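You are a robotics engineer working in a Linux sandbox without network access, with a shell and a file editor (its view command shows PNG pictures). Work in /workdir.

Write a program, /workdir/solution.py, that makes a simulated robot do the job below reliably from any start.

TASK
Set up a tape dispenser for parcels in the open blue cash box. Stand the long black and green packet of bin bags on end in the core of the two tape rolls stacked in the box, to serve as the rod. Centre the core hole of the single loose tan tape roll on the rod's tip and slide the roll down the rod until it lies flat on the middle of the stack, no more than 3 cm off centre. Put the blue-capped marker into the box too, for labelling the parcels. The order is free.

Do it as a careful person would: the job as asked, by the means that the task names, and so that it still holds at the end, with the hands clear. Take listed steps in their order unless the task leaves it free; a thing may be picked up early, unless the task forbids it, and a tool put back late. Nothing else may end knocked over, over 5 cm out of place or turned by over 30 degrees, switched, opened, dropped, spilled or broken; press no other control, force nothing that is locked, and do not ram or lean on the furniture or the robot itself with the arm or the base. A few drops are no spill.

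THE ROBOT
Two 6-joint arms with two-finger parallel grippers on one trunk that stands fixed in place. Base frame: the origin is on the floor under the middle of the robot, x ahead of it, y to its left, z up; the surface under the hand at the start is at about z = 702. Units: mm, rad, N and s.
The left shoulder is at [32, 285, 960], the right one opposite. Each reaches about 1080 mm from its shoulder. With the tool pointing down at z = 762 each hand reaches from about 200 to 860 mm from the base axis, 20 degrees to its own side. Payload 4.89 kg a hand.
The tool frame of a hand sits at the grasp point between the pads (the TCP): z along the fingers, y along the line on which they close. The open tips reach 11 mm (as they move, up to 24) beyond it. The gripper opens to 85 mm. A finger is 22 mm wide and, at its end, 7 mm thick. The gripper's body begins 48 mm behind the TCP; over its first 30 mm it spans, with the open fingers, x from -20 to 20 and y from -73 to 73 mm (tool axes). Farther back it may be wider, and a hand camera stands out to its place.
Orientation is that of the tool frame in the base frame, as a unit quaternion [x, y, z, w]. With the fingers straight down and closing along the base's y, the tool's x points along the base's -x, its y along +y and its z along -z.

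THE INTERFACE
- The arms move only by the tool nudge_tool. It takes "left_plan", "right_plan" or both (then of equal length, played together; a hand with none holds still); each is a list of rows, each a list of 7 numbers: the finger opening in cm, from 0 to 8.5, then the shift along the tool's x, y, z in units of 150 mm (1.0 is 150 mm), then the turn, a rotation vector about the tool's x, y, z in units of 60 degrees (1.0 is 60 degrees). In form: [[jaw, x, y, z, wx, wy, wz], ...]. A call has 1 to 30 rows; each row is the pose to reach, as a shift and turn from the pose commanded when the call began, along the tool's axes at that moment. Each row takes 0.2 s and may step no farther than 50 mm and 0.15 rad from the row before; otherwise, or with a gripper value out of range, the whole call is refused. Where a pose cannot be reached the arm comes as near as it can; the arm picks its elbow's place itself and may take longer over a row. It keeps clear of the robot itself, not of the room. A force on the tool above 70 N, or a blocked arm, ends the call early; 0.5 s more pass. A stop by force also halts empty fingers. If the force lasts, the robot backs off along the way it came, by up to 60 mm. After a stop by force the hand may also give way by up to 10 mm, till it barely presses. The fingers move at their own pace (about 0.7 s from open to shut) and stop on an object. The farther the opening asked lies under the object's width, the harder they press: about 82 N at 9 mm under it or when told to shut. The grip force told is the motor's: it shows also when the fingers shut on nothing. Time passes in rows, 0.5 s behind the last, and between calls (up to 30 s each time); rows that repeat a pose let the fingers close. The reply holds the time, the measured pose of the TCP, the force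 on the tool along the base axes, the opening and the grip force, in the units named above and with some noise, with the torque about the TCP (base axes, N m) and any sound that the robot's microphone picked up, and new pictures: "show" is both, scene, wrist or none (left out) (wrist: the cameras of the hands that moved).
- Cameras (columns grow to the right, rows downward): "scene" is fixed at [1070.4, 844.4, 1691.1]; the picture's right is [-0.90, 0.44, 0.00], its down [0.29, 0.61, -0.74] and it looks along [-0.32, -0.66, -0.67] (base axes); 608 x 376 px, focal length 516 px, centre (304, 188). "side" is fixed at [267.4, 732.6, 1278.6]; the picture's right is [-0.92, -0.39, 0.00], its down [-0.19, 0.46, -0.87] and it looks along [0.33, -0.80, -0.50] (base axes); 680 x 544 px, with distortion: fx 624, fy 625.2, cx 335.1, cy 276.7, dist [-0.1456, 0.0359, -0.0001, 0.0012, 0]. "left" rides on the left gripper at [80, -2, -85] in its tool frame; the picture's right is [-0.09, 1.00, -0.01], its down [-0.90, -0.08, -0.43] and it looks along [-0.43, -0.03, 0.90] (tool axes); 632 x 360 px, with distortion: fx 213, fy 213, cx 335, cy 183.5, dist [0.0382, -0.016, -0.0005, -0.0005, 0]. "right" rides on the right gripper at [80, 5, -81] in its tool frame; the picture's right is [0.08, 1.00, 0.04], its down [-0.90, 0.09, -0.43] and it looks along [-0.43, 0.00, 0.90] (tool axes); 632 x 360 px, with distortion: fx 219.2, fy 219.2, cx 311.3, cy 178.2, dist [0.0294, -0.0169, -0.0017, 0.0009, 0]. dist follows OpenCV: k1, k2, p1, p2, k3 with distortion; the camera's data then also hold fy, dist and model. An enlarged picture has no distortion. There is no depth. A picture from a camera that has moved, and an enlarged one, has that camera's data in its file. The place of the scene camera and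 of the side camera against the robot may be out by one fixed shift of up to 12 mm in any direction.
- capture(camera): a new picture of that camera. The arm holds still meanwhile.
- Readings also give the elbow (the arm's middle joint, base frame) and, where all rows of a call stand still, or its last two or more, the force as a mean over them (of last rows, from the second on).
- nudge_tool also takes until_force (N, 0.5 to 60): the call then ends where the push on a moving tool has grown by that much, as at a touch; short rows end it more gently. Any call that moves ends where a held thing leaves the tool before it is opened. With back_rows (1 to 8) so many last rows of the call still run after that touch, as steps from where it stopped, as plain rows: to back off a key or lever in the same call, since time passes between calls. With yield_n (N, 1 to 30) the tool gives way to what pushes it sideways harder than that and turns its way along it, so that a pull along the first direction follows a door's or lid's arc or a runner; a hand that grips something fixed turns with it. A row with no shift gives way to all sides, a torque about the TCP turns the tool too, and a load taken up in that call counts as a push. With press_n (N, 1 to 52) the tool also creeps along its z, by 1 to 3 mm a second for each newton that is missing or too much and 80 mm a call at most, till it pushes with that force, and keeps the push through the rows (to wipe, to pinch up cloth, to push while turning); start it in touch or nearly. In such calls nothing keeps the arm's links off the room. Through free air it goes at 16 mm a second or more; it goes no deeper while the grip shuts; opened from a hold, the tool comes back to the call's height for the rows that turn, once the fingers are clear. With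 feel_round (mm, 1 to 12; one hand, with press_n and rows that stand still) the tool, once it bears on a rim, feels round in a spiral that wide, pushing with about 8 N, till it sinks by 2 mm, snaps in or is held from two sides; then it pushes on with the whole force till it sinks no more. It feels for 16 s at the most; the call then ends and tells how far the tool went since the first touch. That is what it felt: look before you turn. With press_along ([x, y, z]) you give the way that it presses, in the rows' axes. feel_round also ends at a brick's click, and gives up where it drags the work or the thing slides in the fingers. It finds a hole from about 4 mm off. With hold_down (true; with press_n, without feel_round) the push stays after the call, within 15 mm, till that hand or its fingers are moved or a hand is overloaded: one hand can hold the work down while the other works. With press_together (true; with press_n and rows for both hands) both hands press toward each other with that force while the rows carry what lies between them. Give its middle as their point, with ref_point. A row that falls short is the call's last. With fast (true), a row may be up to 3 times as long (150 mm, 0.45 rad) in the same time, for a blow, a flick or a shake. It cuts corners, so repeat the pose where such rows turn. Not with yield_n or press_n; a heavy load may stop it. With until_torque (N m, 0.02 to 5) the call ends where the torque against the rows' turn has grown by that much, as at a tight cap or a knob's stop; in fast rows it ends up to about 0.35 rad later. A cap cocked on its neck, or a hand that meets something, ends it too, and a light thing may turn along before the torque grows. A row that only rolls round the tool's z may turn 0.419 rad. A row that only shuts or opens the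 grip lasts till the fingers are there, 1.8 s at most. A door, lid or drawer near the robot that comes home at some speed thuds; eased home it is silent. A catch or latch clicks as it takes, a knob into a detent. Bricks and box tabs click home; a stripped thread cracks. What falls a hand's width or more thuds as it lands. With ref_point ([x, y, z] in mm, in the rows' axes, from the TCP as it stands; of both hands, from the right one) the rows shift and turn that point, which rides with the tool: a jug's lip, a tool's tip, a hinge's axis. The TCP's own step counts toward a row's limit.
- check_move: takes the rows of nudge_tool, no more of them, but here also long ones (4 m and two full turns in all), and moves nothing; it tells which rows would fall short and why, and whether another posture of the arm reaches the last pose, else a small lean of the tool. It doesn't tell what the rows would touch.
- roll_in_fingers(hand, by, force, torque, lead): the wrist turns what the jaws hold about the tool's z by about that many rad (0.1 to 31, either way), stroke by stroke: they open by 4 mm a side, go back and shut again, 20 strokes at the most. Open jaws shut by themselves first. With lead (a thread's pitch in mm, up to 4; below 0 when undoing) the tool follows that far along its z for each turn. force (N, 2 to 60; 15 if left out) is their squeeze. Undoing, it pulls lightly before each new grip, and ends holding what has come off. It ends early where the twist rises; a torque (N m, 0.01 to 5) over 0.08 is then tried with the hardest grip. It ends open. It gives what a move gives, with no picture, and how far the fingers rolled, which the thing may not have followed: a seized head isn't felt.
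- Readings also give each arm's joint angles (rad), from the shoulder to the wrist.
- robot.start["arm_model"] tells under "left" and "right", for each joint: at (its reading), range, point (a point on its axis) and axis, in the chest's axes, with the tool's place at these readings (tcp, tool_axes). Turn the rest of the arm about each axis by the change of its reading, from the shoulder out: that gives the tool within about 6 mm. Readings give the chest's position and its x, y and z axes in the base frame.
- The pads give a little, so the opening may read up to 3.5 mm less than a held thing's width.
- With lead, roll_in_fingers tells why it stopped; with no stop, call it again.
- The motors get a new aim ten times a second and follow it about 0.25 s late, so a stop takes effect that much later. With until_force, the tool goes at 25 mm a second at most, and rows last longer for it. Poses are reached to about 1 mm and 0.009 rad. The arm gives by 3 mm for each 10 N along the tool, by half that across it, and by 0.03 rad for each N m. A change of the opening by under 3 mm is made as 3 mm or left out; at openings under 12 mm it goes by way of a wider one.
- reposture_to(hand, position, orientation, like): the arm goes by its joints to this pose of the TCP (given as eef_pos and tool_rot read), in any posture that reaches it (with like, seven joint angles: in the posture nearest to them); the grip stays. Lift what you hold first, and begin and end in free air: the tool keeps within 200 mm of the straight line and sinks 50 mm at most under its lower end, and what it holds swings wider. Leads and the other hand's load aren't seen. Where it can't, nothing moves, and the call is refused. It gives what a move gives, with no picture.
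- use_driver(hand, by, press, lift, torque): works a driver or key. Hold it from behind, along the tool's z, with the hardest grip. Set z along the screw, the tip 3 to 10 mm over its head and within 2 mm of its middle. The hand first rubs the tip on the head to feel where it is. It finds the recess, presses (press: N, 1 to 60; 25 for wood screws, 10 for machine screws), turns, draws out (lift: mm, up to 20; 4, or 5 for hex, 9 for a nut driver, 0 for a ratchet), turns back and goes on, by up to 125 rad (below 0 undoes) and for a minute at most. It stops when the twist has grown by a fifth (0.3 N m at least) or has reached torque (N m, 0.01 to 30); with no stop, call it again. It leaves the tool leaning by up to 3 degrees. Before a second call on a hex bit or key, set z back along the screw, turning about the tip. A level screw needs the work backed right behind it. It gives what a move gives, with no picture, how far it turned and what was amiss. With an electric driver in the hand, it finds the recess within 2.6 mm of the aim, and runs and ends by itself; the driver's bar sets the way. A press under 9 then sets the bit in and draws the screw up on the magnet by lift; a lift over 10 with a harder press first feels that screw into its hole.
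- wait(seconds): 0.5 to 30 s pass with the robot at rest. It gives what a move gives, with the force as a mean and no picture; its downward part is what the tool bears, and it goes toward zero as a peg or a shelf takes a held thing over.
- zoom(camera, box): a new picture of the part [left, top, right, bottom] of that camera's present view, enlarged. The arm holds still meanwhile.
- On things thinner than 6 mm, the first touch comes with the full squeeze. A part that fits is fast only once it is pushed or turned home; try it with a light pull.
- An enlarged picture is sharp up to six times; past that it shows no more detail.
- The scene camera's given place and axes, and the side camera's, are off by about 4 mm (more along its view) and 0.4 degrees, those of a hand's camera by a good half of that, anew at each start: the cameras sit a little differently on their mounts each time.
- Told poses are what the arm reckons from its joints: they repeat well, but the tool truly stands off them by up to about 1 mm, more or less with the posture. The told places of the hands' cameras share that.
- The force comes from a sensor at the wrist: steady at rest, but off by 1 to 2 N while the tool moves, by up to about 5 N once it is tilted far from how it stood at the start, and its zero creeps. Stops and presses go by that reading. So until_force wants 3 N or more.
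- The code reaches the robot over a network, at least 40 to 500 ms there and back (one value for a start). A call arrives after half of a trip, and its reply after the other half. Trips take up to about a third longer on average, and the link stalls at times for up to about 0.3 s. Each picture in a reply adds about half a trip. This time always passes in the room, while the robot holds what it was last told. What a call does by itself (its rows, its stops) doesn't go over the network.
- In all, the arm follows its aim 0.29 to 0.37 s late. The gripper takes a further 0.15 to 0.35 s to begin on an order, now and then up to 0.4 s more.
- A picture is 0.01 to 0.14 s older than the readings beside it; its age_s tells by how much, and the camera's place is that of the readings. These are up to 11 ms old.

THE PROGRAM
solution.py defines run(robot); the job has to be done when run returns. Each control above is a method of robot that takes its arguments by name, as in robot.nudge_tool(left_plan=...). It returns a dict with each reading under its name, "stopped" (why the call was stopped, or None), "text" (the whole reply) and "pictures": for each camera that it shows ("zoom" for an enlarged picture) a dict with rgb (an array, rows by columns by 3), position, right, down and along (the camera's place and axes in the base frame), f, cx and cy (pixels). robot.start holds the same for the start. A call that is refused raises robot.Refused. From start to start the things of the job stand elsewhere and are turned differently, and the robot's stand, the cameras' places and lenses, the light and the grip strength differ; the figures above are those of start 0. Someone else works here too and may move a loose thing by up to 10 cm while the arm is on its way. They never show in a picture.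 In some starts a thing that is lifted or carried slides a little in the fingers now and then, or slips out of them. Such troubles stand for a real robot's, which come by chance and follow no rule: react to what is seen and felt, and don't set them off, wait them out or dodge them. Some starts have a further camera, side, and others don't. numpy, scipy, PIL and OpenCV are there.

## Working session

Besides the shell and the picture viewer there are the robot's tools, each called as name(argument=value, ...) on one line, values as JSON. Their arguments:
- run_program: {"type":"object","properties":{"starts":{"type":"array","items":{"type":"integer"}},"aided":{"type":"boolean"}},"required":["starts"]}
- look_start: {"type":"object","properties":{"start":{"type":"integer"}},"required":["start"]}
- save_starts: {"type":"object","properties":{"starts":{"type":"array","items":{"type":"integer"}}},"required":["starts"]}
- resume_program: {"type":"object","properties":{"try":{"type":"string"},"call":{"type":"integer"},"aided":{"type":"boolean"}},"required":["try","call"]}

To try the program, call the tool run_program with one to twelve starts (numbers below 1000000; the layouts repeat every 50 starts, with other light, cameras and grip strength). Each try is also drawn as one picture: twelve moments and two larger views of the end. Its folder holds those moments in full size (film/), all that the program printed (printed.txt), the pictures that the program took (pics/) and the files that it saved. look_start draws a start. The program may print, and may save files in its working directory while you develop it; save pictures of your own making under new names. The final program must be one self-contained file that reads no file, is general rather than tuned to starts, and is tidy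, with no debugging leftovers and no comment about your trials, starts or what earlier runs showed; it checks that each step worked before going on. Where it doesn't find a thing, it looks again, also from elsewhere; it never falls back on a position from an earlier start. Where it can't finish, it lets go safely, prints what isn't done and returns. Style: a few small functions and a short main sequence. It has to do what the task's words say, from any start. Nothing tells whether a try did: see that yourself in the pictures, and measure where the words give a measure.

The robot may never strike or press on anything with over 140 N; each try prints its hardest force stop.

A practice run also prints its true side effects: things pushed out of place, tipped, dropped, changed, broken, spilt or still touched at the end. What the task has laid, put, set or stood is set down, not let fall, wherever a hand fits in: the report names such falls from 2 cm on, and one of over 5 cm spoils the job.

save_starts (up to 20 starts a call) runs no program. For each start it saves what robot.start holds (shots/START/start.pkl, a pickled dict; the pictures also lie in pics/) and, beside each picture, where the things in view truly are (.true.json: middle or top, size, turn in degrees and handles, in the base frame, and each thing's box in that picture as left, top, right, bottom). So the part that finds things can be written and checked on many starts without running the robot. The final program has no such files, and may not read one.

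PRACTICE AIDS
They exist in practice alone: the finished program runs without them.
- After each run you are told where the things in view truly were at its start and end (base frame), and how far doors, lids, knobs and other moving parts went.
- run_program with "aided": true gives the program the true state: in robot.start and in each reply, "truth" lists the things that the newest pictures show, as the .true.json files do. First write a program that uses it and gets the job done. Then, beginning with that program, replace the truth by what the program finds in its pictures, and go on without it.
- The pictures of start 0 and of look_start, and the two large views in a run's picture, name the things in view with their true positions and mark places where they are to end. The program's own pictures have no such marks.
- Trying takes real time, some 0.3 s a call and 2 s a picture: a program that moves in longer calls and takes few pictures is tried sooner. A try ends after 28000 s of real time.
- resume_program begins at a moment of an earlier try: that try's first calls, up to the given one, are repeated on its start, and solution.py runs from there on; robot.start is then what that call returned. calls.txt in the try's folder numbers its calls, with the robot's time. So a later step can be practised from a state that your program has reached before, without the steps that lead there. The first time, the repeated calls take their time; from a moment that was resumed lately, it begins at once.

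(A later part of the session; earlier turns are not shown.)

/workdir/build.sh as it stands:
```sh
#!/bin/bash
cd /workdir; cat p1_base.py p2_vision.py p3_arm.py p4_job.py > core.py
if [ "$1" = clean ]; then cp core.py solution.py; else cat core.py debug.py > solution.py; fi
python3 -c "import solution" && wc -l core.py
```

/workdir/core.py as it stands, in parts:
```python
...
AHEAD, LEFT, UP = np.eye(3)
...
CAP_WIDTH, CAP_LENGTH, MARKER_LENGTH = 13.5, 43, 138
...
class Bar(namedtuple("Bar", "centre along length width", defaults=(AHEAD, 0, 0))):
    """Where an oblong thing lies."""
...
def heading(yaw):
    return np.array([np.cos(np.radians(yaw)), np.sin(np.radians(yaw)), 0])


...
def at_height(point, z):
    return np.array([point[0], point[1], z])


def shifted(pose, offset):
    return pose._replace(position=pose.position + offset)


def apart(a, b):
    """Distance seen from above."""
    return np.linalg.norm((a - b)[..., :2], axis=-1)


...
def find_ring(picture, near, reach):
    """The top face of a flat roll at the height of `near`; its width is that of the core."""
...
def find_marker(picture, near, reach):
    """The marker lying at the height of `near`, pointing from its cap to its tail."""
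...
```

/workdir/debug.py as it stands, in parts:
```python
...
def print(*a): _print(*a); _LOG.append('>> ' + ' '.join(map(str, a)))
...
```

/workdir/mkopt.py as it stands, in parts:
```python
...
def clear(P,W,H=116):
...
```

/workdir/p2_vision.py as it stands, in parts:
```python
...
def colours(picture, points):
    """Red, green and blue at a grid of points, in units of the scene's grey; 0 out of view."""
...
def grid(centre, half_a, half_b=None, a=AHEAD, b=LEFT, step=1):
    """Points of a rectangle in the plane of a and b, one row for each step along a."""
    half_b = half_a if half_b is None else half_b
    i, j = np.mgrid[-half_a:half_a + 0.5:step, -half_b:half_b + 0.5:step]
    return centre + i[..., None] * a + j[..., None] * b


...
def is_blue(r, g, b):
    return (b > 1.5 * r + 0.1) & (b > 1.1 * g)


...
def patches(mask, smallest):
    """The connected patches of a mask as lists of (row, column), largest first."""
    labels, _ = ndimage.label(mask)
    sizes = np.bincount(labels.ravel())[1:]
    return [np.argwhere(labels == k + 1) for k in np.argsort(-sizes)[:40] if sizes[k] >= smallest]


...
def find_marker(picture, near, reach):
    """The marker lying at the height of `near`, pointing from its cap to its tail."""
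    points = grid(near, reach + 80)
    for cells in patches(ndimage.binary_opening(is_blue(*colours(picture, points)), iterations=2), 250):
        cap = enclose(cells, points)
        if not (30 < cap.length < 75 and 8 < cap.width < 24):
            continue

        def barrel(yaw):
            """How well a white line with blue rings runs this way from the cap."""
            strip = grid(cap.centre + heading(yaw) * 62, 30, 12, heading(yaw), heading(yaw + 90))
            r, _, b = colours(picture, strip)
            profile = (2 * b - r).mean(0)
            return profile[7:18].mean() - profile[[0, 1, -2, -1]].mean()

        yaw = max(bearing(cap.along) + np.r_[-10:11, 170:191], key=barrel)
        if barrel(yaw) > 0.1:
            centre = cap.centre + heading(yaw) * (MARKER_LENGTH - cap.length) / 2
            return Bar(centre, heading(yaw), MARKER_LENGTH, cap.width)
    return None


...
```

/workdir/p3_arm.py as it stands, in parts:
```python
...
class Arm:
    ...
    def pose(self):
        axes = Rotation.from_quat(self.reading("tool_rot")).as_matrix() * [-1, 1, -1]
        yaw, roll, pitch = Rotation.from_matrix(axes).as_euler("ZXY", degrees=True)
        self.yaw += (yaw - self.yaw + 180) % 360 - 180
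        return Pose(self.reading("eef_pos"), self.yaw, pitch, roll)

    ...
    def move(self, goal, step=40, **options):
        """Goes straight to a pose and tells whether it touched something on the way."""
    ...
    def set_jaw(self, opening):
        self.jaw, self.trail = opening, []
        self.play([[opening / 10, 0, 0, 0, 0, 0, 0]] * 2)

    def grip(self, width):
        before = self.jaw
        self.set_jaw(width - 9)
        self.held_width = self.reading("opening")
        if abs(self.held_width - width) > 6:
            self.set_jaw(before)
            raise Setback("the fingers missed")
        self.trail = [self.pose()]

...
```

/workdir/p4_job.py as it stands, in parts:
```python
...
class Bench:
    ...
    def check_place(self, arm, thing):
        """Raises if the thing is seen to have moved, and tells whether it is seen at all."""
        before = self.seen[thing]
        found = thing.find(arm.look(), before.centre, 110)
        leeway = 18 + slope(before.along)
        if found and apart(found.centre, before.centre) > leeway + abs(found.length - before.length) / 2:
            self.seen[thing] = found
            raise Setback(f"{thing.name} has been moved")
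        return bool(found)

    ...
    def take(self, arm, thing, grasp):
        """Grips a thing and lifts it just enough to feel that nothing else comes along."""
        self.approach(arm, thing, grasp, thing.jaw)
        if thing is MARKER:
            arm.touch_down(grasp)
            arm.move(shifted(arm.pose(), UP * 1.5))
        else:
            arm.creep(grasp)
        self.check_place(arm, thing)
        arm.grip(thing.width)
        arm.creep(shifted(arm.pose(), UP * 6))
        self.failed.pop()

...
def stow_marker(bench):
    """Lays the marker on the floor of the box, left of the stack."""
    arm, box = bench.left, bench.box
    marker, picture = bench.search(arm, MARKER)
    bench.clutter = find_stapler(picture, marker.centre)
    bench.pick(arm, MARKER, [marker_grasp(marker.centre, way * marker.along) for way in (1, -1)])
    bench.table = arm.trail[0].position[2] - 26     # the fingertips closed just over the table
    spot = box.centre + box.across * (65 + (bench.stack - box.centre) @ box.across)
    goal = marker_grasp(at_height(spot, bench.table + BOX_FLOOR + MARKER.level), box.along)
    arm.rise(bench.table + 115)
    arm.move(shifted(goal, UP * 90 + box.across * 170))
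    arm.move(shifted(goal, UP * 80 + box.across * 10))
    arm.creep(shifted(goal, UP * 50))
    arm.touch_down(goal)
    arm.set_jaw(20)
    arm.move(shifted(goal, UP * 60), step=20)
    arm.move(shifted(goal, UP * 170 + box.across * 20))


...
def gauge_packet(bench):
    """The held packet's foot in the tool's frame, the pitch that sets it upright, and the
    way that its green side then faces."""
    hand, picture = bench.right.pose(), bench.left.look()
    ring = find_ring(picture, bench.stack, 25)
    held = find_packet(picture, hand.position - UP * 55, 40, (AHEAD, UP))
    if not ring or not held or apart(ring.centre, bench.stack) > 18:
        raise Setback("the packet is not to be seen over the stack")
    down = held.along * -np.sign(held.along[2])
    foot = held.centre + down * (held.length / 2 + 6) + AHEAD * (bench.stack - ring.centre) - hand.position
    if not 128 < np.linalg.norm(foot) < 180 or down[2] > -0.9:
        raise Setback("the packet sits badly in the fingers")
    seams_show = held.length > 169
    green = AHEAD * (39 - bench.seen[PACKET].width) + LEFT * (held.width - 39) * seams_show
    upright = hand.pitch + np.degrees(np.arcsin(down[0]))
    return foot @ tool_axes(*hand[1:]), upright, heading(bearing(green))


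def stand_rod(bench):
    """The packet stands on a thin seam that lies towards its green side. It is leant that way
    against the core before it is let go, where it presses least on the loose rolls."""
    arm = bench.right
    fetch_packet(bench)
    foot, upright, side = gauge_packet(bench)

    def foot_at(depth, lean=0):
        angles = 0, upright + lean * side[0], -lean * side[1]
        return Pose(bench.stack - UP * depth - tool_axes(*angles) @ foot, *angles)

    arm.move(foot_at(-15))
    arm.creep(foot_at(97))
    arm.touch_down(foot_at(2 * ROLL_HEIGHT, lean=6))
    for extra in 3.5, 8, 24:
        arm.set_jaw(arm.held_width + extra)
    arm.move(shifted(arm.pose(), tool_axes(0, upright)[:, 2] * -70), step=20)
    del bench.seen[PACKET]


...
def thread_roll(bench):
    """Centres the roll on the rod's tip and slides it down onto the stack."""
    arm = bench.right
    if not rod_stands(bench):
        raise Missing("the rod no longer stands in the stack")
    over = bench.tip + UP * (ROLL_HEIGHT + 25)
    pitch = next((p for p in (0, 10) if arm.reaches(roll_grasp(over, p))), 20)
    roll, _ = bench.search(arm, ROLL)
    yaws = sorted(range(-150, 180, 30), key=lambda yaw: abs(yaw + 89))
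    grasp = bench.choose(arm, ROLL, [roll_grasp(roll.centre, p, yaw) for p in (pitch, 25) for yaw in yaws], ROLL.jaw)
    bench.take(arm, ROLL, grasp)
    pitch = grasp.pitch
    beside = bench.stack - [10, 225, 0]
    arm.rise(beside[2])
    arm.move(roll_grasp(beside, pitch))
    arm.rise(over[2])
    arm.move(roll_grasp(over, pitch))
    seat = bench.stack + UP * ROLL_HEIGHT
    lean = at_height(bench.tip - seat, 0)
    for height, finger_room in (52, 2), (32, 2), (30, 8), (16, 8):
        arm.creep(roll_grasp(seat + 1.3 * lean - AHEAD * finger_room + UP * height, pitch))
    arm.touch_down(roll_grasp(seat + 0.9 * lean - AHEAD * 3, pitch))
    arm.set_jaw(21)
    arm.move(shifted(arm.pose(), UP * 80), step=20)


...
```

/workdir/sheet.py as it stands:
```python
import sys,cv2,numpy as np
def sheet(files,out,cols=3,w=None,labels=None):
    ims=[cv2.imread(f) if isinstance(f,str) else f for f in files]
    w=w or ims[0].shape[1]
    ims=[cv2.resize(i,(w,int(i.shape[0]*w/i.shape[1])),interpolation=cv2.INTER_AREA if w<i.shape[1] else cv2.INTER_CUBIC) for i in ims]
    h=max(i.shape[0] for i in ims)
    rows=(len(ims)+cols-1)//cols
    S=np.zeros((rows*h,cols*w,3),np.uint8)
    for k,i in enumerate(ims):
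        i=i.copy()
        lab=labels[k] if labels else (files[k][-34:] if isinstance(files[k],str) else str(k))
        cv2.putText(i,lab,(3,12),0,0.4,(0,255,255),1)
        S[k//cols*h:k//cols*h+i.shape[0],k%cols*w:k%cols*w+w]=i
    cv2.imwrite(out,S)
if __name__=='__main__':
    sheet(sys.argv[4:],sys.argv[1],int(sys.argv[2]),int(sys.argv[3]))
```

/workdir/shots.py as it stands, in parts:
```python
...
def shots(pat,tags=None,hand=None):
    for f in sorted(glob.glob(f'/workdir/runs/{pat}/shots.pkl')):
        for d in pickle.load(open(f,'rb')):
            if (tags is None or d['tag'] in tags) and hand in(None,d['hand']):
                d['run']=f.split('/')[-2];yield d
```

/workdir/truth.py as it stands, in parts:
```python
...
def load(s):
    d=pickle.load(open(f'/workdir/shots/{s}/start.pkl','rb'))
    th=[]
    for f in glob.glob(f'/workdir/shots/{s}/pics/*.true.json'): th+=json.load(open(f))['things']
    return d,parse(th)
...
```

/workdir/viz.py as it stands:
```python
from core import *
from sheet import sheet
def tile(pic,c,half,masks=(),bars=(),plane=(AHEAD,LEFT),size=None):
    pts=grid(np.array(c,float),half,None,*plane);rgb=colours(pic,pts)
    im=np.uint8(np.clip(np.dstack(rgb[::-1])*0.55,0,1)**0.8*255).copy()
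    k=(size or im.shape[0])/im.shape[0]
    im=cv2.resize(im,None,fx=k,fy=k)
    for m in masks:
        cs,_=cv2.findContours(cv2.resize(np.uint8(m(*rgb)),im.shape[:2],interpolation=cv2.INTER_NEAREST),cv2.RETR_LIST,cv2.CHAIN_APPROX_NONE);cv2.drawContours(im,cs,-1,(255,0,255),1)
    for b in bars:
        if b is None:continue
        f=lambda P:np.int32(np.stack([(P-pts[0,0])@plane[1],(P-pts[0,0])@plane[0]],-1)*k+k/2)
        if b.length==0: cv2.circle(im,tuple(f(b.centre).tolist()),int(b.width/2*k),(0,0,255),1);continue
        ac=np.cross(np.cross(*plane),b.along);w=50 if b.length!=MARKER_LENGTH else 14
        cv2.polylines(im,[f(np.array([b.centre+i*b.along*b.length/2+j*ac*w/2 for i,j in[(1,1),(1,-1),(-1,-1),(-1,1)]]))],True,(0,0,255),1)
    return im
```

```bash
cd /workdir && for r in 56 57; do grep -B9 "fingers missed" runs/026_start$r/log.txt | cut -c1-170; done; for f in runs/02[456]_start*/log.txt; do echo -n "$(echo $f | cut -c15-16): "; grep -h -A1 "fetch_packet \[.*p-62" $f | grep -o "z[-0-9.]* l[1-9][0-9]* w[0-9.]*\|o[0-9.]* g[0-9]*" | tr '\n' ' '; echo; done | cut -c1-150
```

```text
75.7 r stand_rod/fetch_packet/pick/take/approach [596, -207, 894] y109 p28 r-0 o85.3 g0 F[-2, -1, 0] 
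  shot 15  | find_packet [613.3, -257.0, 736.6] a109 z0.00 l190 w15.3
77.4 r stand_rod/fetch_packet/pick/take/approach [597, -207, 817] y109 p28 r0 o85.3 g0 F[-2, 0, 0] 
  shot 16  | find_packet [613.5, -256.8, 736.6] a109 z0.00 l188 w13.9
79.0 r stand_rod/fetch_packet/pick/take/approach/set_jaw [597, -207, 817] y109 p28 r0 o71.9 g0 F[-2, 0, 0] 
82.8 r stand_rod/fetch_packet/pick/take/creep [597, -208, 744] y109 p28 r0 o72.5 g1 F[-2, 0, 3] 
  shot 17 [('roll of b', [558, -327, 738], 92, 2)] | find_packet [552.6, -268.7, 736.6] a84 z0.00 l63 w5.8
84.5 r stand_rod/fetch_packet/pick/take/grip/set_jaw [597, -207, 743] y109 p28 r-0 o41.2 g0 F[-1, -1, 1] 
86.2 r stand_rod/fetch_packet/pick/take/grip/set_jaw [597, -207, 743] y109 p28 r-0 o72.5 g0 F[-2, -1, 0] 
>> Setback: the fingers missed
168.0 r thread_roll/take/approach [473, -306, 903] y-90 p0 r-0 o85.1 g0 F[0, 0, 1] 
  shot 23  | find_ring [516.7, -309.4, 754.8] a0 z0.00 l0 w80.8
169.7 r thread_roll/take/approach [473, -307, 828] y-90 p-0 r0 o85.1 g0 F[0, 0, 0] 
  shot 24  | find_ring [517.2, -310.1, 754.8] a0 z0.00 l0 w81.4
171.6 r thread_roll/take/approach/set_jaw [473, -307, 828] y-90 p-0 r0 o40.0 g0 F[0, 0, 1] 
175.5 r thread_roll/take/creep [474, -307, 753] y-90 p-0 r-0 o40.0 g0 F[0, 0, 0] 
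  shot 25 [('spare rol', [519, -364, 725], 53, 0)] | find_ring None
177.4 r thread_roll/take/grip/set_jaw [474, -307, 753] y-90 p-0 r0 o5.5 g0 F[0, 0, 0] 
179.1 r thread_roll/take/grip/set_jaw [474, -307, 753] y-90 p-0 r0 o39.6 g0 F[0, 0, 1] 
>> Setback: the fingers missed
19: o48.3 g49 z1.00 l157 w25.8 
20: o53.2 g29 z1.00 l196 w47.2 
26: 
28: o49.9 g64 z1.00 l168 w27.8 
32: o48.3 g56 z1.00 l164 w48.0 
33: o48.4 g44 z1.00 l157 w25.7 
34: o49.1 g51 z1.00 l159 w28.5 
9/: o47.3 g19 z1.00 l150 w25.6 
26: o49.5 g75 z1.00 l165 w28.5 
35: o47.2 g40 z1.00 l154 w45.0 
36: o49.2 g25 z1.00 l161 w27.1 
37: o49.3 g58 z1.00 l158 w26.3 
38: o48.1 g34 z1.00 l152 w26.5 
39: o47.1 g19 z1.00 l155 w27.8 
53: o47.6 g54 z1.00 l158 w26.9 
55: o50.0 g83 z1.00 l171 w50.9 
50: o49.7 g60 z1.00 l167 w49.0 
51: o48.1 g45 z1.00 l162 w30.0 
52: o47.6 g22 z0.95 l155 w29.5 o47.3 g18 z0.92 l166 w34.4 o47.6 g22 z0.78 l159 w30.6 o47.3 g17 z0.81 l171 w36.1 o47.6 g21 z0.70 l159 w32.1 o47.3 g18 z
54: o46.9 g28 z1.00 l152 w26.0 
56: o53.6 g93 z1.00 l193 w26.1 
57: o48.8 g22 z1.00 l162 w27.4 
58: o49.8 g35 z1.00 l164 w47.9 
60: o46.8 g21 z0.80 l189 w43.7 o47.2 g20 z1.00 l155 w22.1 
61: o47.1 g18 z0.90 l154 w29.2 o47.1 g18 z0.96 l157 w29.0 
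62: o49.2 g69 z1.00 l167 w49.0 
63: o47.1 g55 z1.00 l157 w45.1 
64: o45.9 g28 z1.00 l155 w46.0 
```

```bash
cd /workdir && cat > ev7.py <<'E'
import pickle,glob
from core import *
es=[]
for f in sorted(glob.glob('runs/02[0456]_start*/shots.pkl')):
    S=pickle.load(open(f,'rb'))
    k=next(i for i,d in enumerate(S) if d['tag']=='marker_is_in/look_down')
    a,b=S[k-1]['pic'],S[k]['pic']
    t=[x for x in S[k-1]['truth'] if x['name'].startswith('roll of packing')]
    c=np.array(t[0]['centre']) if t else None
    sp=[np.array(x['centre']) for x in S[k-1]['truth'] if x['name'].startswith('spare')]
    top=max(sp,key=lambda c:c[2])+UP*29
    ring=find_ring(a,at_height(top,702+119),100);again=find_ring(b,ring.centre,30)
    base=b['position']-a['position'];share=(again.centre-ring.centre)@base/(base@base)
    z=821-(a['position']-ring.centre)[2]*share/(1-share)
    es.append(z-top[2]);print(f[5:16],round(top[2]-119,1),round(z-top[2],1),end=' | ')
print();print(np.mean(es),np.std(es))
E
python3 ev7.py
```

```text
020_start21 708.0 2.2 | 020_start23 691.0 -4.8 | 020_start26 709.0 -2.2 | 020_start28 705.0 1.6 | 020_start29 704.0 1.6 | 020_start30 698.0 0.0 | 020_start31 708.0 1.4 | 020_start5/ 694.0 -0.0 | 024_start19 691.0 -0.1 | 024_start20 706.0 -5.5 | 024_start26 709.0 -2.3 | 024_start28 705.0 2.0 | 024_start32 702.0 1.7 | 024_start33 702.0 -1.5 | 024_start34 710.0 -2.8 | 024_start9/ 699.0 -1.2 | 025_start26 709.0 -2.4 | 025_start35 694.0 -7.0 | 025_start36 698.0 -1.6 | 025_start37 707.0 -4.5 | 025_start38 707.0 -2.5 | 025_start39 696.0 7.9 | 025_start53 700.0 2.1 | 025_start55 694.0 5.2 | 026_start50 702.0 -1.5 | 026_start51 698.0 0.4 | 026_start52 691.0 2.5 | 026_start54 695.0 -3.3 | 026_start56 710.0 -3.5 | 026_start57 696.0 6.5 | 026_start58 709.0 -2.6 | 026_start60 691.0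 -2.2 | 026_start61 696.0 -4.4 | 026_start62 706.0 -1.4 | 026_start63 697.0 3.2 | 026_start64 699.0 0.7 | 
-0.507834815172373 3.2419449648698815
```

```bash
cd /workdir && cat > ev8.py <<'E'
import pickle,glob
from core import *
moves=[];false={}
for f in sorted(glob.glob('runs/01[57]_start*/shots.pkl')+glob.glob('runs/02[0456]_start*/shots.pkl')):
    S=pickle.load(open(f,'rb'));last={};ref=None
    for d in S:
        if not d.get('calls'):continue
        name,a=d['calls'][0]
        key={'find_marker':'marker pen','find_packet':'roll of bin','find_ring':'spare'}.get(name)
        if not key:continue
        cs=[np.array(x['centre']) for x in d['truth'] or [] if x['name'].startswith(key)]
        if not cs:continue
        c=min(cs,key=lambda c:apart(c,a[0]))
        if 'check_place' in d['tag'] and ref is not None:
            m=apart(c,last[key])
            if m>3: moves.append((key[:6],int(m)))
            else:
                b=globals()[name](d['pic'],*a)
                if b: false.setdefault(key,[]).append(round(apart(b.centre,a[0])-abs(b.length-ref.length)/2))
        elif 'search' in d['tag']:
            last[key]=c;ref=globals()[name](d['pic'],*a)
print(sorted(moves))
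for k,v in false.items():print(k,len(v),sorted(v)[-14:])
E
python3 ev8.py
```

```text
[('roll o', 12), ('roll o', 35), ('roll o', 50), ('roll o', 55), ('roll o', 57), ('roll o', 65), ('roll o', 66), ('roll o', 69), ('roll o', 69), ('roll o', 72), ('roll o', 72), ('roll o', 88), ('roll o', 92), ('spare', 55), ('spare', 90), ('spare', 91), ('spare', 97)]
marker pen 316 [17, 18, 19, 48, 48, 173, 187, 201, 205, 209, 215, 264, 269, 273]
roll of bin 369 [7, 7, 7, 7, 7, 7, 7, 8, 8, 12, 12, 12, 13, 16]
spare 210 [7, 7, 7, 7, 7, 7, 7, 8, 8, 8, 8, 8, 8, 8]
```

```bash
cd /workdir && cat > ev9.py <<'E'
import pickle,glob
from viz import *
ims=[];lab=[]
for f in sorted(glob.glob('runs/01[57]_start*/shots.pkl')+glob.glob('runs/02[0456]_start*/shots.pkl')):
    for d in pickle.load(open(f,'rb')):
        if not d.get('calls'):continue
        name,a=d['calls'][0]
        if name!='find_marker':continue
        cs=[np.array(x['centre']) for x in d['truth'] or [] if x['name'].startswith('marker pen')]
        b=find_marker(d['pic'],*a)
        if cs and (not b or apart(b.centre,cs[0])>22):
            print(f[5:16],d['clock'],d['tag'][-28:],round(d['p'][2]),None if not b else round(apart(b.centre,cs[0])))
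            if b: ims.append(tile(d['pic'],a[0],200,[is_blue],[b],320));lab.append(f[5:16])
sheet(ims[:12],'my/show.png',4,labels=lab[:12])
E
python3 ev9.py
```

```text
015_start19 25.5 /move_clear/take/check_place 716 45Traceback (most recent call last):
  File "/workdir/ev9.py", line 13, in <module>
    if b: ims.append(tile(d['pic'],a[0],200,[is_blue],[b],320));lab.append(f[5:16])
                     ~~~~^^^^^^^^^^^^^^^^^^^^^^^^^^^^^^^^^^^^^
  File "/workdir/viz.py", line 4, in tile
    pts=grid(np.array(c,float),half,None,*plane);rgb=colours(pic,pts)
TypeError: Value after * must be an iterable, not int
```

View /workdir/my/show.png

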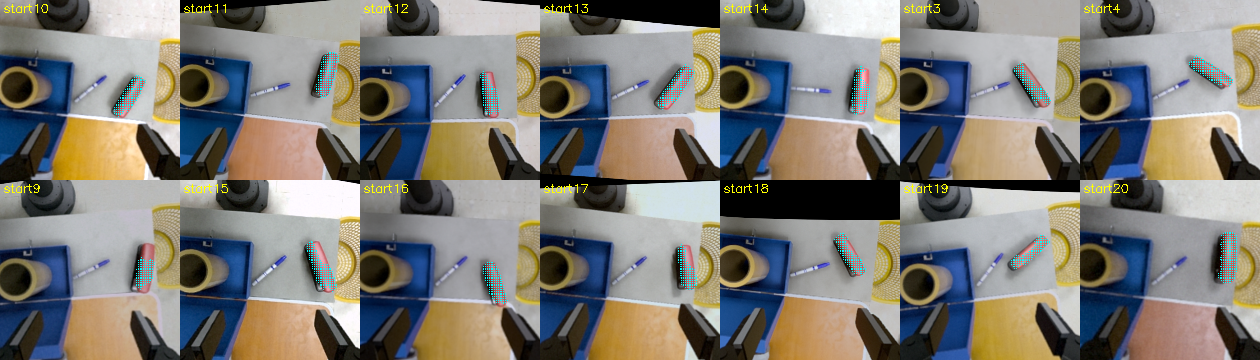

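```bash
cd /workdir && sed -i 's/\[b\],320)/[b],size=300)/' ev9.py && python3 ev9.py
```

```text
015_start19 25.5 /move_clear/take/check_place 716 45
017_start5/ 61.9 marker/pick/take/check_place 796 266
017_start5/ 79.8 stow_marker/search/look_down 994 None
024_start19 27.9 /move_clear/take/check_place 716 45
024_start19 92.8 marker/pick/take/check_place 718 None
024_start20 55.5 marker/pick/take/check_place 732 194
024_start20 85.8 /move_clear/take/check_place 730 166
026_start50 16.6 ck/take/approach/check_place 803 255
026_start50 31.1 stow_marker/search/look_down 1001 None
026_start52 281.0 /move_clear/take/check_place 716 187
026_start63 33.6 marker/pick/take/check_place 724 198
026_start63 104.5 ck/take/approach/check_place 878 262
026_start63 121.7 stow_marker/search/look_down 1000 None
026_start64 31.4 marker/pick/take/check_place 726 209
026_start64 120.6 marker/pick/take/check_place 726 214
```

View /workdir/my/show.png

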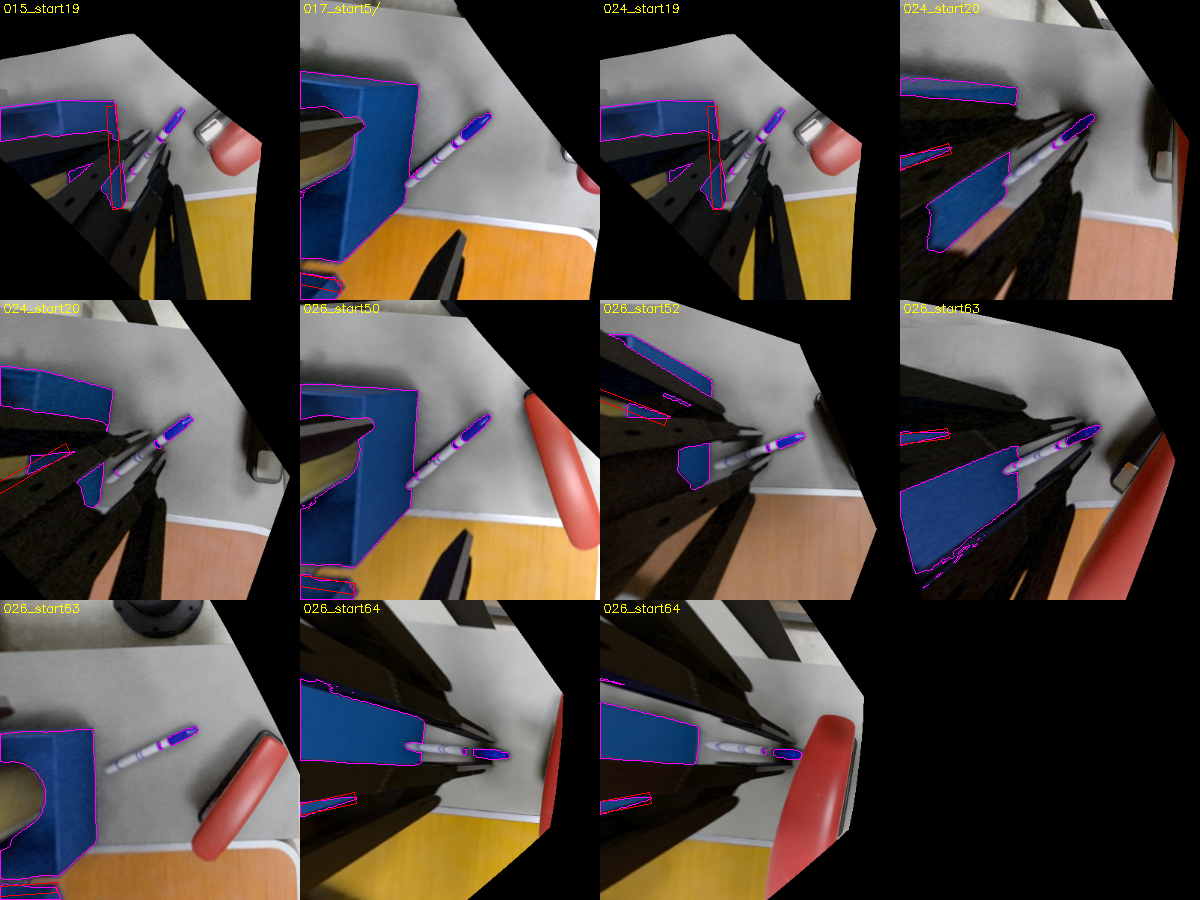

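```bash
cd /workdir && python3 - <<'E'
def sub(f,*pairs):
    s=open(f).read()
    for a,b in pairs:
        assert s.count(a)==1,(f,a)
        s=s.replace(a,b)
    open(f,'w').write(s)
sub('p2_vision.py',
('''    points = grid(near, reach + 80)
    for cells in patches(ndimage.binary_opening(is_blue(*colours(picture, points)), iterations=2), 250):
''','''    points, found = grid(near, reach + 80), []
    blue = ndimage.binary_opening(is_blue(*colours(picture, points)), iterations=2)
    for cells in patches(blue, 250):
'''),
('''            return Bar(centre, heading(yaw), MARKER_LENGTH, cap.width)
    return None
''','''            found.append(Bar(centre, heading(yaw), MARKER_LENGTH, cap.width))
    return min(found, key=lambda marker: apart(marker.centre, near), default=None)
'''))
sub('p3_arm.py',('self.set_jaw(width - 9)','self.set_jaw(max(width - 15, 0))'))
sub('p4_job.py',
('leeway = 18 +','leeway = 24 +'),
('''            arm.move(shifted(arm.pose(), UP * 1.5))
''','''            arm.move(shifted(arm.pose(), UP * 1.5))
            self.table = arm.pose().position[2] - 26    # the fingertips are now just over it
'''),
('self.failed.pop()','self.failed.clear()'),
('''    bench.table = arm.trail[0].position[2] - 26     # the fingertips closed just over the table
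''',''),
('down[2] > -0.9','down[2] > -0.5'),
('''    foot, upright, side = gauge_packet(bench)

''','''    foot, upright, side = gauge_packet(bench)
    if abs(upright - arm.pose().pitch) > 8:     # it has swung round in the fingers
        arm.move(arm.pose()._replace(pitch=upright))
        foot, upright, side = gauge_packet(bench)

'''),
('seat + 0.9 * lean - AHEAD * 3','seat + 0.7 * lean - AHEAD * 5'))
E
./build.sh && python3 ev9.py 2>&1 | head -8
```

```text
781 core.py
017_start5/ 79.8 stow_marker/search/look_down 994 None
024_start19 92.8 marker/pick/take/check_place 718 None
026_start50 31.1 stow_marker/search/look_down 1001 None
026_start63 121.7 stow_marker/search/look_down 1000 None
Traceback (most recent call last):
  File "/workdir/ev9.py", line 14, in <module>
    sheet(ims[:12],'my/show.png',4,labels=lab[:12])
    ~~~~~^^^^^^^^^^^^^^^^^^^^^^^^^^^^^^^^^^^^^^^^^^
```

run_program(starts=[52,63,60,57,65,66,67,68], aided=true)

```text
start 52: the program ran to its end; ended at 257 s after 160 calls; force stops 0; side effects: none; picture: runs/027_start52/film.png
truly, at the start (base frame, mm): roll of bin bags middle [625.0, -239.0, 716.0], turned -178.0 degrees; cash box middle [659.0, 110.0, 717.0], turned -92.0 degrees; spare roll of tape middle [584.0, -577.0, 720.0], turned -35.0 degrees; spare roll of tape middle [668.0, 110.0, 781.0], turned 88.0 degrees; marker pen middle [664.0, 288.0, 697.0], turned 21.0 degrees; cash box's lid middle [782.0, 106.0, 817.0], turned to 105.0 degrees (shut 0.0, open 105.0); roll of packing tape middle [667.0, 110.0, 723.0], turned 88.0 degrees; cash box's key middle [582.0, 106.0, 721.0], turned to -0.0 degrees (shut 0.0, open 90.0); marker's cap middle [644.0, 338.0, 697.0], turned 21.0 degrees; stapler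 arm middle [668.0, 435.0, 731.0], turned to -0.0 degrees (shut 0.0, open 9.0); stapler middle [669.0, 436.0, 707.0], turned -153.0 degrees
truly, at the end (base frame, mm): roll of bin bags middle [677.0, 109.0, 784.0], turned 177.0 degrees; cash box middle [659.0, 110.0, 717.0], turned -92.0 degrees; spare roll of tape middle [671.0, 107.0, 839.0], turned -38.0 degrees; spare roll of tape middle [672.0, 109.0, 781.0], turned 89.0 degrees; marker pen middle [660.0, 175.0, 700.0], turned 87.0 degrees; cash box's lid middle [782.0, 106.0, 817.0], turned to 105.0 degrees (shut 0.0, open 105.0); roll of packing tape middle [667.0, 110.0, 723.0], turned 88.0 degrees; cash box's key middle [582.0, 106.0, 721.0], turned to -0.0 degrees (shut 0.0, open 90.0); marker's cap middle [606.0, 177.0, 700.0], turned 87.0 degrees; stapler arm middle [668.0, 435.0, 731.0], turned to -0.0 degrees (shut 0.0, open 9.0); stapler middle [669.0, 436.0, 707.0], turned -153.0 degrees
truly, parts that move: cash box's lid turns from 0 (shut) to 105 (open) degrees: 105 at the start, 105 to 105 on the way, 105 at the end; cash box's key turns from 0 (shut) to 90 (open) degrees: -0 at the start, -0 to -0 on the way, -0 at the end; stapler arm turns from 0 (shut) to 9 (open) degrees: -0 at the start, -0 to -0 on the way, -0 at the end
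Setback: the load slipped out of the fingers

start 63: the program ran to its end; ended at 481 s after 251 calls; force stops 0; side effects: none; picture: runs/027_start63/film.png
truly, at the start (base frame, mm): roll of bin bags middle [801.0, -177.0, 722.0], turned -4.0 degrees; cash box middle [714.0, 132.0, 724.0], turned -88.0 degrees; spare roll of tape middle [759.0, -498.0, 726.0], turned 80.0 degrees; spare roll of tape middle [722.0, 133.0, 787.0], turned 92.0 degrees; marker pen middle [707.0, 310.0, 703.0], turned 25.0 degrees; stapler arm middle [699.0, 453.0, 740.0], turned to -0.0 degrees (shut 0.0, open 9.0); marker's cap middle [683.0, 359.0, 704.0], turned 25.0 degrees; cash box's lid middle [836.0, 137.0, 823.0], turned to 105.0 degrees (shut 0.0, open 105.0); stapler middle [700.0, 452.0, 714.0], turned 143.0 degrees; roll of packing tape middle [722.0, 133.0, 729.0], turned 92.0 degrees; cash box's key middle [637.0, 123.0, 728.0], turned to -0.0 degrees (shut 0.0, open 90.0)
truly, at the end (base frame, mm): roll of bin bags middle [719.0, 133.0, 790.0], turned 178.0 degrees; cash box middle [714.0, 132.0, 724.0], turned -88.0 degrees; spare roll of tape middle [726.0, 34.0, 771.0], turned 84.0 degrees; spare roll of tape middle [726.0, 143.0, 787.0], turned 90.0 degrees; marker pen middle [716.0, 199.0, 706.0], turned 91.0 degrees; cash box's lid middle [836.0, 137.0, 823.0], turned to 105.0 degrees (shut 0.0, open 105.0); stapler arm middle [699.0, 453.0, 740.0], turned to -0.0 degrees (shut 0.0, open 9.0); stapler middle [700.0, 452.0, 714.0], turned 143.0 degrees; roll of packing tape middle [722.0, 133.0, 729.0], turned 92.0 degrees; striped scarf middle [1134.0, -224.0, 843.0], its own corners [[974.0, -234.0, 817.0], [1048.0, -89.0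, 807.0], [1048.0, -87.0, 823.0], [970.0, -234.0, 838.0]], 26% lying open; marker's cap middle [662.0, 198.0, 707.0], turned 91.0 degrees; cash box's key middle [637.0, 123.0, 728.0], turned to -0.0 degrees (shut 0.0, open 90.0); folded pyjama trousers middle [1118.0, -243.0, 802.0]; folded vest middle [1146.0, -242.0, 828.0]; clear plastic bag middle [1144.0, -248.0, 788.0]; folded joggers middle [1126.0, -240.0, 772.0]
truly, parts that move: stapler arm turns from 0 (shut) to 9 (open) degrees: -0 at the start, -0 to -0 on the way, -0 at the end; cash box's lid turns from 0 (shut) to 105 (open) degrees: 105 at the start, 105 to 105 on the way, 105 at the end; cash box's key turns from 0 (shut) to 90 (open) degrees: -0 at the start, -0 to -0 on the way, -0 at the end
Setback: the load slipped out of the fingers
Setback: the load slipped out of the fingers
Setback: the load slipped out of the fingers
Setback: the load slipped out of the fingers
Giving up: the roll is nowhere to be seen
Not done: the roll does not lie on the stack.

start 60: the program ran to its end; ended at 535 s after 321 calls; force stops 0; side effects: none; picture: runs/027_start60/film.png
truly, at the start (base frame, mm): roll of bin bags middle [605.0, -369.0, 717.0], turned 92.0 degrees; cash box middle [712.0, 64.0, 718.0], turned -96.0 degrees; spare roll of tape middle [707.0, -538.0, 720.0], turned -106.0 degrees; spare roll of tape middle [720.0, 63.0, 781.0], turned 84.0 degrees; marker pen middle [728.0, 237.0, 698.0], turned -51.0 degrees; cash box's key middle [634.0, 65.0, 722.0], turned to -0.0 degrees (shut 0.0, open 90.0); roll of packing tape middle [720.0, 63.0, 723.0], turned 84.0 degrees; cash box's lid middle [834.0, 51.0, 818.0], turned to 105.0 degrees (shut 0.0, open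 105.0); marker's cap middle [693.0, 279.0, 698.0], turned -51.0 degrees; stapler arm middle [749.0, 364.0, 732.0], turned to -0.0 degrees (shut 0.0, open 9.0)
truly, at the end (base frame, mm): roll of bin bags middle [732.0, 61.0, 785.0], turned -178.0 degrees; cash box middle [712.0, 64.0, 718.0], turned -96.0 degrees; spare roll of tape middle [730.0, 59.0, 839.0], turned -105.0 degrees; spare roll of tape middle [724.0, 62.0, 781.0], turned 84.0 degrees; marker pen middle [719.0, 124.0, 701.0], turned -96.0 degrees; cash box's lid middle [834.0, 51.0, 818.0], turned to 105.0 degrees (shut 0.0, open 105.0); roll of packing tape middle [720.0, 63.0, 723.0], turned 84.0 degrees; cash box's key middle [634.0, 65.0, 722.0], turned to -0.0 degrees (shut 0.0, open 90.0); marker's cap middle [665.0, 131.0, 701.0], turned -96.0 degrees; stapler arm middle [749.0, 364.0, 732.0], turned to -0.0 degrees (shut 0.0, open 9.0); striped scarf middle [1078.0, -347.0, 837.0], its own corners [[918.0, -335.0, 811.0], [1012.0, -202.0, 801.0], [1012.0, -200.0, 817.0], [914.0, -334.0, 832.0]], 26% lying open; folded pyjama trousers middle [1060.0, -365.0, 796.0]; stapler middle [750.0, 363.0, 707.0], turned 147.0 degrees; clear plastic bag middle [1085.0, -373.0, 782.0]; folded joggers middle [1068.0, -363.0, 767.0]
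truly, parts that move: cash box's key turns from 0 (shut) to 90 (open) degrees: -0 at the start, -0 to -0 on the way, -0 at the end; cash box's lid turns from 0 (shut) to 105 (open) degrees: 105 at the start, 105 to 105 on the way, 105 at the end; stapler arm turns from 0 (shut) to 9 (open) degrees: -0 at the start, -0 to -0 on the way, -0 at the end
Setback: the load slipped out of the fingers
Setback: the packet sits badly in the fingers
Setback: the packet sits badly in the fingers
Setback: the load slipped out of the fingers
Setback: the load slipped out of the fingers
Setback: the load slipped out of the fingers
Setback: the load slipped out of the fingers

start 57: the program ran to its end; ended at 213 s after 132 calls; force stops 0; side effects: none; picture: runs/027_start57/film.png
truly, at the start (base frame, mm): roll of bin bags middle [601.0, -98.0, 721.0], turned 33.0 degrees; cash box middle [635.0, 123.0, 723.0], turned -90.0 degrees; spare roll of tape middle [515.0, -309.0, 725.0], turned 53.0 degrees; spare roll of tape middle [643.0, 123.0, 786.0], turned 90.0 degrees; marker pen middle [630.0, 296.0, 702.0], turned -47.0 degrees; stapler arm middle [644.0, 427.0, 738.0], turned to -0.0 degrees (shut 0.0, open 9.0); marker's cap middle [590.0, 335.0, 703.0], turned -47.0 degrees; stapler middle [645.0, 427.0, 712.0], turned 174.0 degrees; cash box's lid middle [761.0, 124.0, 825.0], turned to 105.0 degrees (shut 0.0, open 105.0); cash box's key middle [556.0, 116.0, 727.0], turned to -0.0 degrees (shut 0.0, open 90.0); roll of packing tape middle [643.0, 123.0, 728.0], turned 90.0 degrees
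truly, at the end (base frame, mm): roll of bin bags middle [654.0, 121.0, 791.0], turned 179.0 degrees; cash box middle [635.0, 123.0, 723.0], turned -90.0 degrees; spare roll of tape middle [652.0, 117.0, 844.0], turned 55.0 degrees; spare roll of tape middle [647.0, 122.0, 786.0], turned 91.0 degrees; marker pen middle [639.0, 183.0, 705.0], turned -90.0 degrees; cash box's lid middle [761.0, 124.0, 825.0], turned to 105.0 degrees (shut 0.0, open 105.0); roll of packing tape middle [643.0, 123.0, 728.0], turned 90.0 degrees; cash box's key middle [556.0, 116.0, 727.0], turned to -0.0 degrees (shut 0.0, open 90.0); marker's cap middle [584.0, 183.0, 705.0], turned -90.0 degrees; stapler arm middle [644.0, 427.0, 738.0], turned to -0.0 degrees (shut 0.0, open 9.0); stapler middle [645.0, 427.0, 712.0], turned 174.0 degrees
truly, parts that move: stapler arm turns from 0 (shut) to 9 (open) degrees: -0 at the start, -0 to -0 on the way, -0 at the end; cash box's lid turns from 0 (shut) to 105 (open) degrees: 105 at the start, 105 to 105 on the way, 105 at the end; cash box's key turns from 0 (shut) to 90 (open) degrees: -0 at the start, -0 to -0 on the way, -0 at the end

start 65: the program ran to its end; ended at 208 s after 130 calls; force stops 0; side effects: none; picture: runs/027_start65/film.png
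truly, at the start (base frame, mm): roll of bin bags middle [661.0, -426.0, 731.0], turned -116.0 degrees; cash box middle [670.0, 58.0, 732.0], turned -95.0 degrees; spare roll of tape middle [674.0, -632.0, 733.0], turned -162.0 degrees; spare roll of tape middle [679.0, 57.0, 794.0], turned 85.0 degrees; marker pen middle [685.0, 232.0, 711.0], turned 39.0 degrees; cash box's key middle [589.0, 58.0, 737.0], turned to -0.0 degrees (shut 0.0, open 90.0); cash box's lid middle [799.0, 47.0, 837.0], turned to 105.0 degrees (shut 0.0, open 105.0); roll of packing tape middle [679.0, 57.0, 736.0], turned 85.0 degrees; marker's cap middle [648.0, 275.0, 711.0], turned 39.0 degrees
truly, at the end (base frame, mm): roll of bin bags middle [689.0, 58.0, 802.0], turned 177.0 degrees; cash box middle [670.0, 58.0, 732.0], turned -95.0 degrees; spare roll of tape middle [686.0, 59.0, 852.0], turned -161.0 degrees; spare roll of tape middle [682.0, 57.0, 794.0], turned 85.0 degrees; marker pen middle [685.0, 123.0, 714.0], turned 84.0 degrees; cash box's lid middle [799.0, 47.0, 837.0], turned to 105.0 degrees (shut 0.0, open 105.0); roll of packing tape middle [679.0, 57.0, 736.0], turned 85.0 degrees; cash box's key middle [589.0, 58.0, 737.0], turned to -0.0 degrees (shut 0.0, open 90.0); marker's cap middle [628.0, 128.0, 714.0], turned 84.0 degrees; stapler arm middle [670.0, 389.0, 749.0], turned to -0.0 degrees (shut 0.0, open 9.0); striped scarf middle [1043.0, -347.0, 850.0], its own corners [[883.0, -338.0, 824.0], [975.0, -203.0, 814.0], [975.0, -201.0, 830.0], [879.0, -337.0, 845.0]], 26% lying open; folded pyjama trousers middle [1025.0, -365.0, 809.0]; stapler middle [671.0, 390.0, 722.0], turned -164.0 degrees; clear plastic bag middle [1051.0, -372.0, 795.0]
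truly, parts that move: cash box's key turns from 0 (shut) to 90 (open) degrees: -0 at the start, -0 to -0 on the way, -0 at the end; cash box's lid turns from 0 (shut) to 105 (open) degrees: 105 at the start, 105 to 105 on the way, 105 at the end; stapler arm turns from 0 (shut) to 9 (open) degrees: -0 at the start, -0 to -0 on the way, -0 at the end

start 66: the program ran to its end; ended at 396 s after 255 calls; force stops 0; side effects: none; picture: runs/027_start66/film.png
truly, at the start (base frame, mm): roll of bin bags middle [686.0, -174.0, 720.0], turned -47.0 degrees; cash box middle [644.0, 81.0, 722.0], turned -93.0 degrees; spare roll of tape middle [592.0, -344.0, 723.0], turned 152.0 degrees; spare roll of tape middle [653.0, 81.0, 784.0], turned 87.0 degrees; marker pen middle [649.0, 255.0, 701.0], turned -50.0 degrees; cash box's lid middle [770.0, 75.0, 824.0], turned to 105.0 degrees (shut 0.0, open 105.0); stapler arm middle [688.0, 397.0, 734.0], turned to -0.0 degrees (shut 0.0, open 9.0); marker's cap middle [612.0, 296.0, 702.0], turned -50.0 degrees; stapler middle [689.0, 397.0, 710.0], turned -166.0 degrees; roll of packing tape middle [653.0, 81.0, 726.0], turned 87.0 degrees; cash box's key middle [565.0, 79.0, 726.0], turned to -0.0 degrees (shut 0.0, open 90.0)
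truly, at the end (base frame, mm): roll of bin bags middle [659.0, 89.0, 790.0], turned 38.0 degrees; cash box middle [644.0, 81.0, 722.0], turned -93.0 degrees; spare roll of tape middle [656.0, 91.0, 842.0], turned 152.0 degrees; spare roll of tape middle [653.0, 83.0, 784.0], turned 87.0 degrees; marker pen middle [652.0, 145.0, 704.0], turned -93.0 degrees; cash box's lid middle [770.0, 75.0, 824.0], turned to 105.0 degrees (shut 0.0, open 105.0); roll of packing tape middle [653.0, 81.0, 726.0], turned 87.0 degrees; cash box's key middle [565.0, 79.0, 726.0], turned to -0.0 degrees (shut 0.0, open 90.0); marker's cap middle [596.0, 149.0, 704.0], turned -93.0 degrees; stapler arm middle [688.0, 397.0, 734.0], turned to -0.0 degrees (shut 0.0, open 9.0); stapler middle [689.0, 397.0, 710.0], turned -166.0 degrees; striped scarf middle [1031.0, -311.0, 840.0], its own corners [[871.0, -307.0, 814.0], [958.0, -169.0, 804.0], [957.0, -167.0, 820.0], [866.0, -306.0, 835.0]], 26% lying open
truly, parts that move: cash box's lid turns from 0 (shut) to 105 (open) degrees: 105 at the start, 105 to 105 on the way, 105 at the end; stapler arm turns from 0 (shut) to 9 (open) degrees: -0 at the start, -0 to -0 on the way, -0 at the end; cash box's key turns from 0 (shut) to 90 (open) degrees: -0 at the start, -0 to -0 on the way, -0 at the end
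Setback: the packet has been moved
Setback: the load slipped out of the fingers
Setback: the load slipped out of the fingers
Setback: the load slipped out of the fingers
Setback: the load slipped out of the fingers
Setback: the load slipped out of the fingers

start 67: the program ran to its end; ended at 414 s after 244 calls; force stops 0; side effects: none; picture: runs/027_start67/film.png
truly, at the start (base frame, mm): roll of bin bags middle [486.0, -301.0, 734.0], turned -100.0 degrees; cash box middle [680.0, 63.0, 735.0], turned -97.0 degrees; spare roll of tape middle [736.0, -360.0, 737.0], turned 169.0 degrees; spare roll of tape middle [689.0, 62.0, 798.0], turned 83.0 degrees; marker pen middle [697.0, 235.0, 715.0], turned -53.0 degrees; cash box's lid middle [806.0, 48.0, 838.0], turned to 105.0 degrees (shut 0.0, open 105.0); marker's cap middle [663.0, 279.0, 715.0], turned -53.0 degrees; stapler arm middle [684.0, 411.0, 747.0], turned to -0.0 degrees (shut 0.0, open 9.0); roll of packing tape middle [689.0, 62.0, 740.0], turned 83.0 degrees; cash box's key middle [602.0, 65.0, 740.0], turned to -0.0 degrees (shut 0.0, open 90.0); stapler middle [685.0, 411.0, 723.0], turned -177.0 degrees; striped scarf middle [1041.0, -354.0, 853.0], its own corners [[881.0, -339.0, 827.0], [977.0, -207.0, 818.0], [977.0, -206.0, 834.0], [877.0, -338.0, 849.0]], 26% lying open; folded pyjama trousers middle [1022.0, -371.0, 813.0]; folded vest middle [1050.0, -374.0, 839.0]; clear plastic bag middle [1047.0, -379.0, 799.0]
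truly, at the end (base frame, mm): roll of bin bags middle [699.0, 62.0, 803.0], turned -172.0 degrees; cash box middle [681.0, 63.0, 735.0], turned -97.0 degrees; spare roll of tape middle [700.0, 61.0, 856.0], turned 177.0 degrees; spare roll of tape middle [692.0, 61.0, 798.0], turned 83.0 degrees; marker pen middle [692.0, 122.0, 717.0], turned -96.0 degrees; cash box's lid middle [806.0, 48.0, 838.0], turned to 105.0 degrees (shut 0.0, open 105.0); roll of packing tape middle [690.0, 61.0, 740.0], turned 83.0 degrees; cash box's key middle [602.0, 65.0, 740.0], turned to -0.0 degrees (shut 0.0, open 90.0); marker's cap middle [637.0, 128.0, 718.0], turned -96.0 degrees; striped scarf middle [1041.0, -354.0, 853.0], its own corners [[881.0, -339.0, 827.0], [977.0, -207.0, 818.0], [977.0, -206.0, 834.0], [877.0, -338.0, 849.0]], 26% lying open; folded pyjama trousers middle [1022.0, -371.0, 813.0]; clear plastic bag middle [1047.0, -379.0, 799.0]; folded joggers middle [1031.0, -369.0, 783.0]; stapler arm middle [684.0, 411.0, 747.0], turned to -0.0 degrees (shut 0.0, open 9.0)
truly, parts that move: cash box's lid turns from 0 (shut) to 105 (open) degrees: 105 at the start, 105 to 105 on the way, 105 at the end; stapler arm turns from 0 (shut) to 9 (open) degrees: -0 at the start, -0 to -0 on the way, -0 at the end; cash box's key turns from 0 (shut) to 90 (open) degrees: -0 at the start, -0 to -0 on the way, -0 at the end
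Setback: the load slipped out of the fingers
Setback: the packet has been moved
Setback: the load slipped out of the fingers
Setback: the load slipped out of the fingers
Setback: the load slipped out of the fingers

start 68: the program ran to its end; ended at 213 s after 139 calls; force stops 0; side effects: none; picture: runs/027_start68/film.png
truly, at the start (base frame, mm): roll of bin bags middle [675.0, -168.0, 720.0], turned -8.0 degrees; cash box middle [726.0, 33.0, 722.0], turned -96.0 degrees; spare roll of tape middle [715.0, -510.0, 724.0], turned -24.0 degrees; spare roll of tape middle [734.0, 32.0, 785.0], turned 84.0 degrees; marker pen middle [745.0, 210.0, 701.0], turned 16.0 degrees; cash box's key middle [649.0, 35.0, 726.0], turned to -0.0 degrees (shut 0.0, open 90.0); roll of packing tape middle [734.0, 32.0, 727.0], turned 84.0 degrees; cash box's lid middle [848.0, 19.0, 821.0], turned to 105.0 degrees (shut 0.0, open 105.0); stapler arm middle [700.0, 337.0, 734.0], turned to -0.0 degrees (shut 0.0, open 9.0); marker's cap middle [730.0, 261.0, 702.0], turned 16.0 degrees; stapler middle [701.0, 338.0, 710.0], turned -153.0 degrees
truly, at the end (base frame, mm): roll of bin bags middle [745.0, 32.0, 788.0], turned 2.0 degrees; cash box middle [726.0, 33.0, 722.0], turned -96.0 degrees; spare roll of tape middle [741.0, 34.0, 843.0], turned -26.0 degrees; spare roll of tape middle [737.0, 32.0, 785.0], turned 83.0 degrees; marker pen middle [734.0, 97.0, 704.0], turned 82.0 degrees; cash box's lid middle [848.0, 19.0, 821.0], turned to 105.0 degrees (shut 0.0, open 105.0); roll of packing tape middle [734.0, 32.0, 727.0], turned 84.0 degrees; cash box's key middle [649.0, 35.0, 726.0], turned to -0.0 degrees (shut 0.0, open 90.0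); marker's cap middle [680.0, 104.0, 704.0], turned 82.0 degrees; stapler arm middle [700.0, 337.0, 734.0], turned to -0.0 degrees (shut 0.0, open 9.0); striped scarf middle [1088.0, -382.0, 840.0], its own corners [[928.0, -368.0, 814.0], [1023.0, -236.0, 805.0], [1023.0, -234.0, 821.0], [924.0, -367.0, 836.0]], 26% lying open; folded pyjama trousers middle [1069.0, -399.0, 800.0]; stapler middle [701.0, 338.0, 710.0], turned -153.0 degrees; clear plastic bag middle [1094.0, -407.0, 786.0]; folded vest middle [1097.0, -402.0, 826.0]; folded joggers middle [1078.0, -397.0, 770.0]
truly, parts that move: cash box's key turns from 0 (shut) to 90 (open) degrees: -0 at the start, -0 to -0 on the way, -0 at the end; cash box's lid turns from 0 (shut) to 105 (open) degrees: 105 at the start, 105 to 105 on the way, 105 at the end; stapler arm turns from 0 (shut) to 9 (open) degrees: -0 at the start, -0 to -0 on the way, -0 at the end
```

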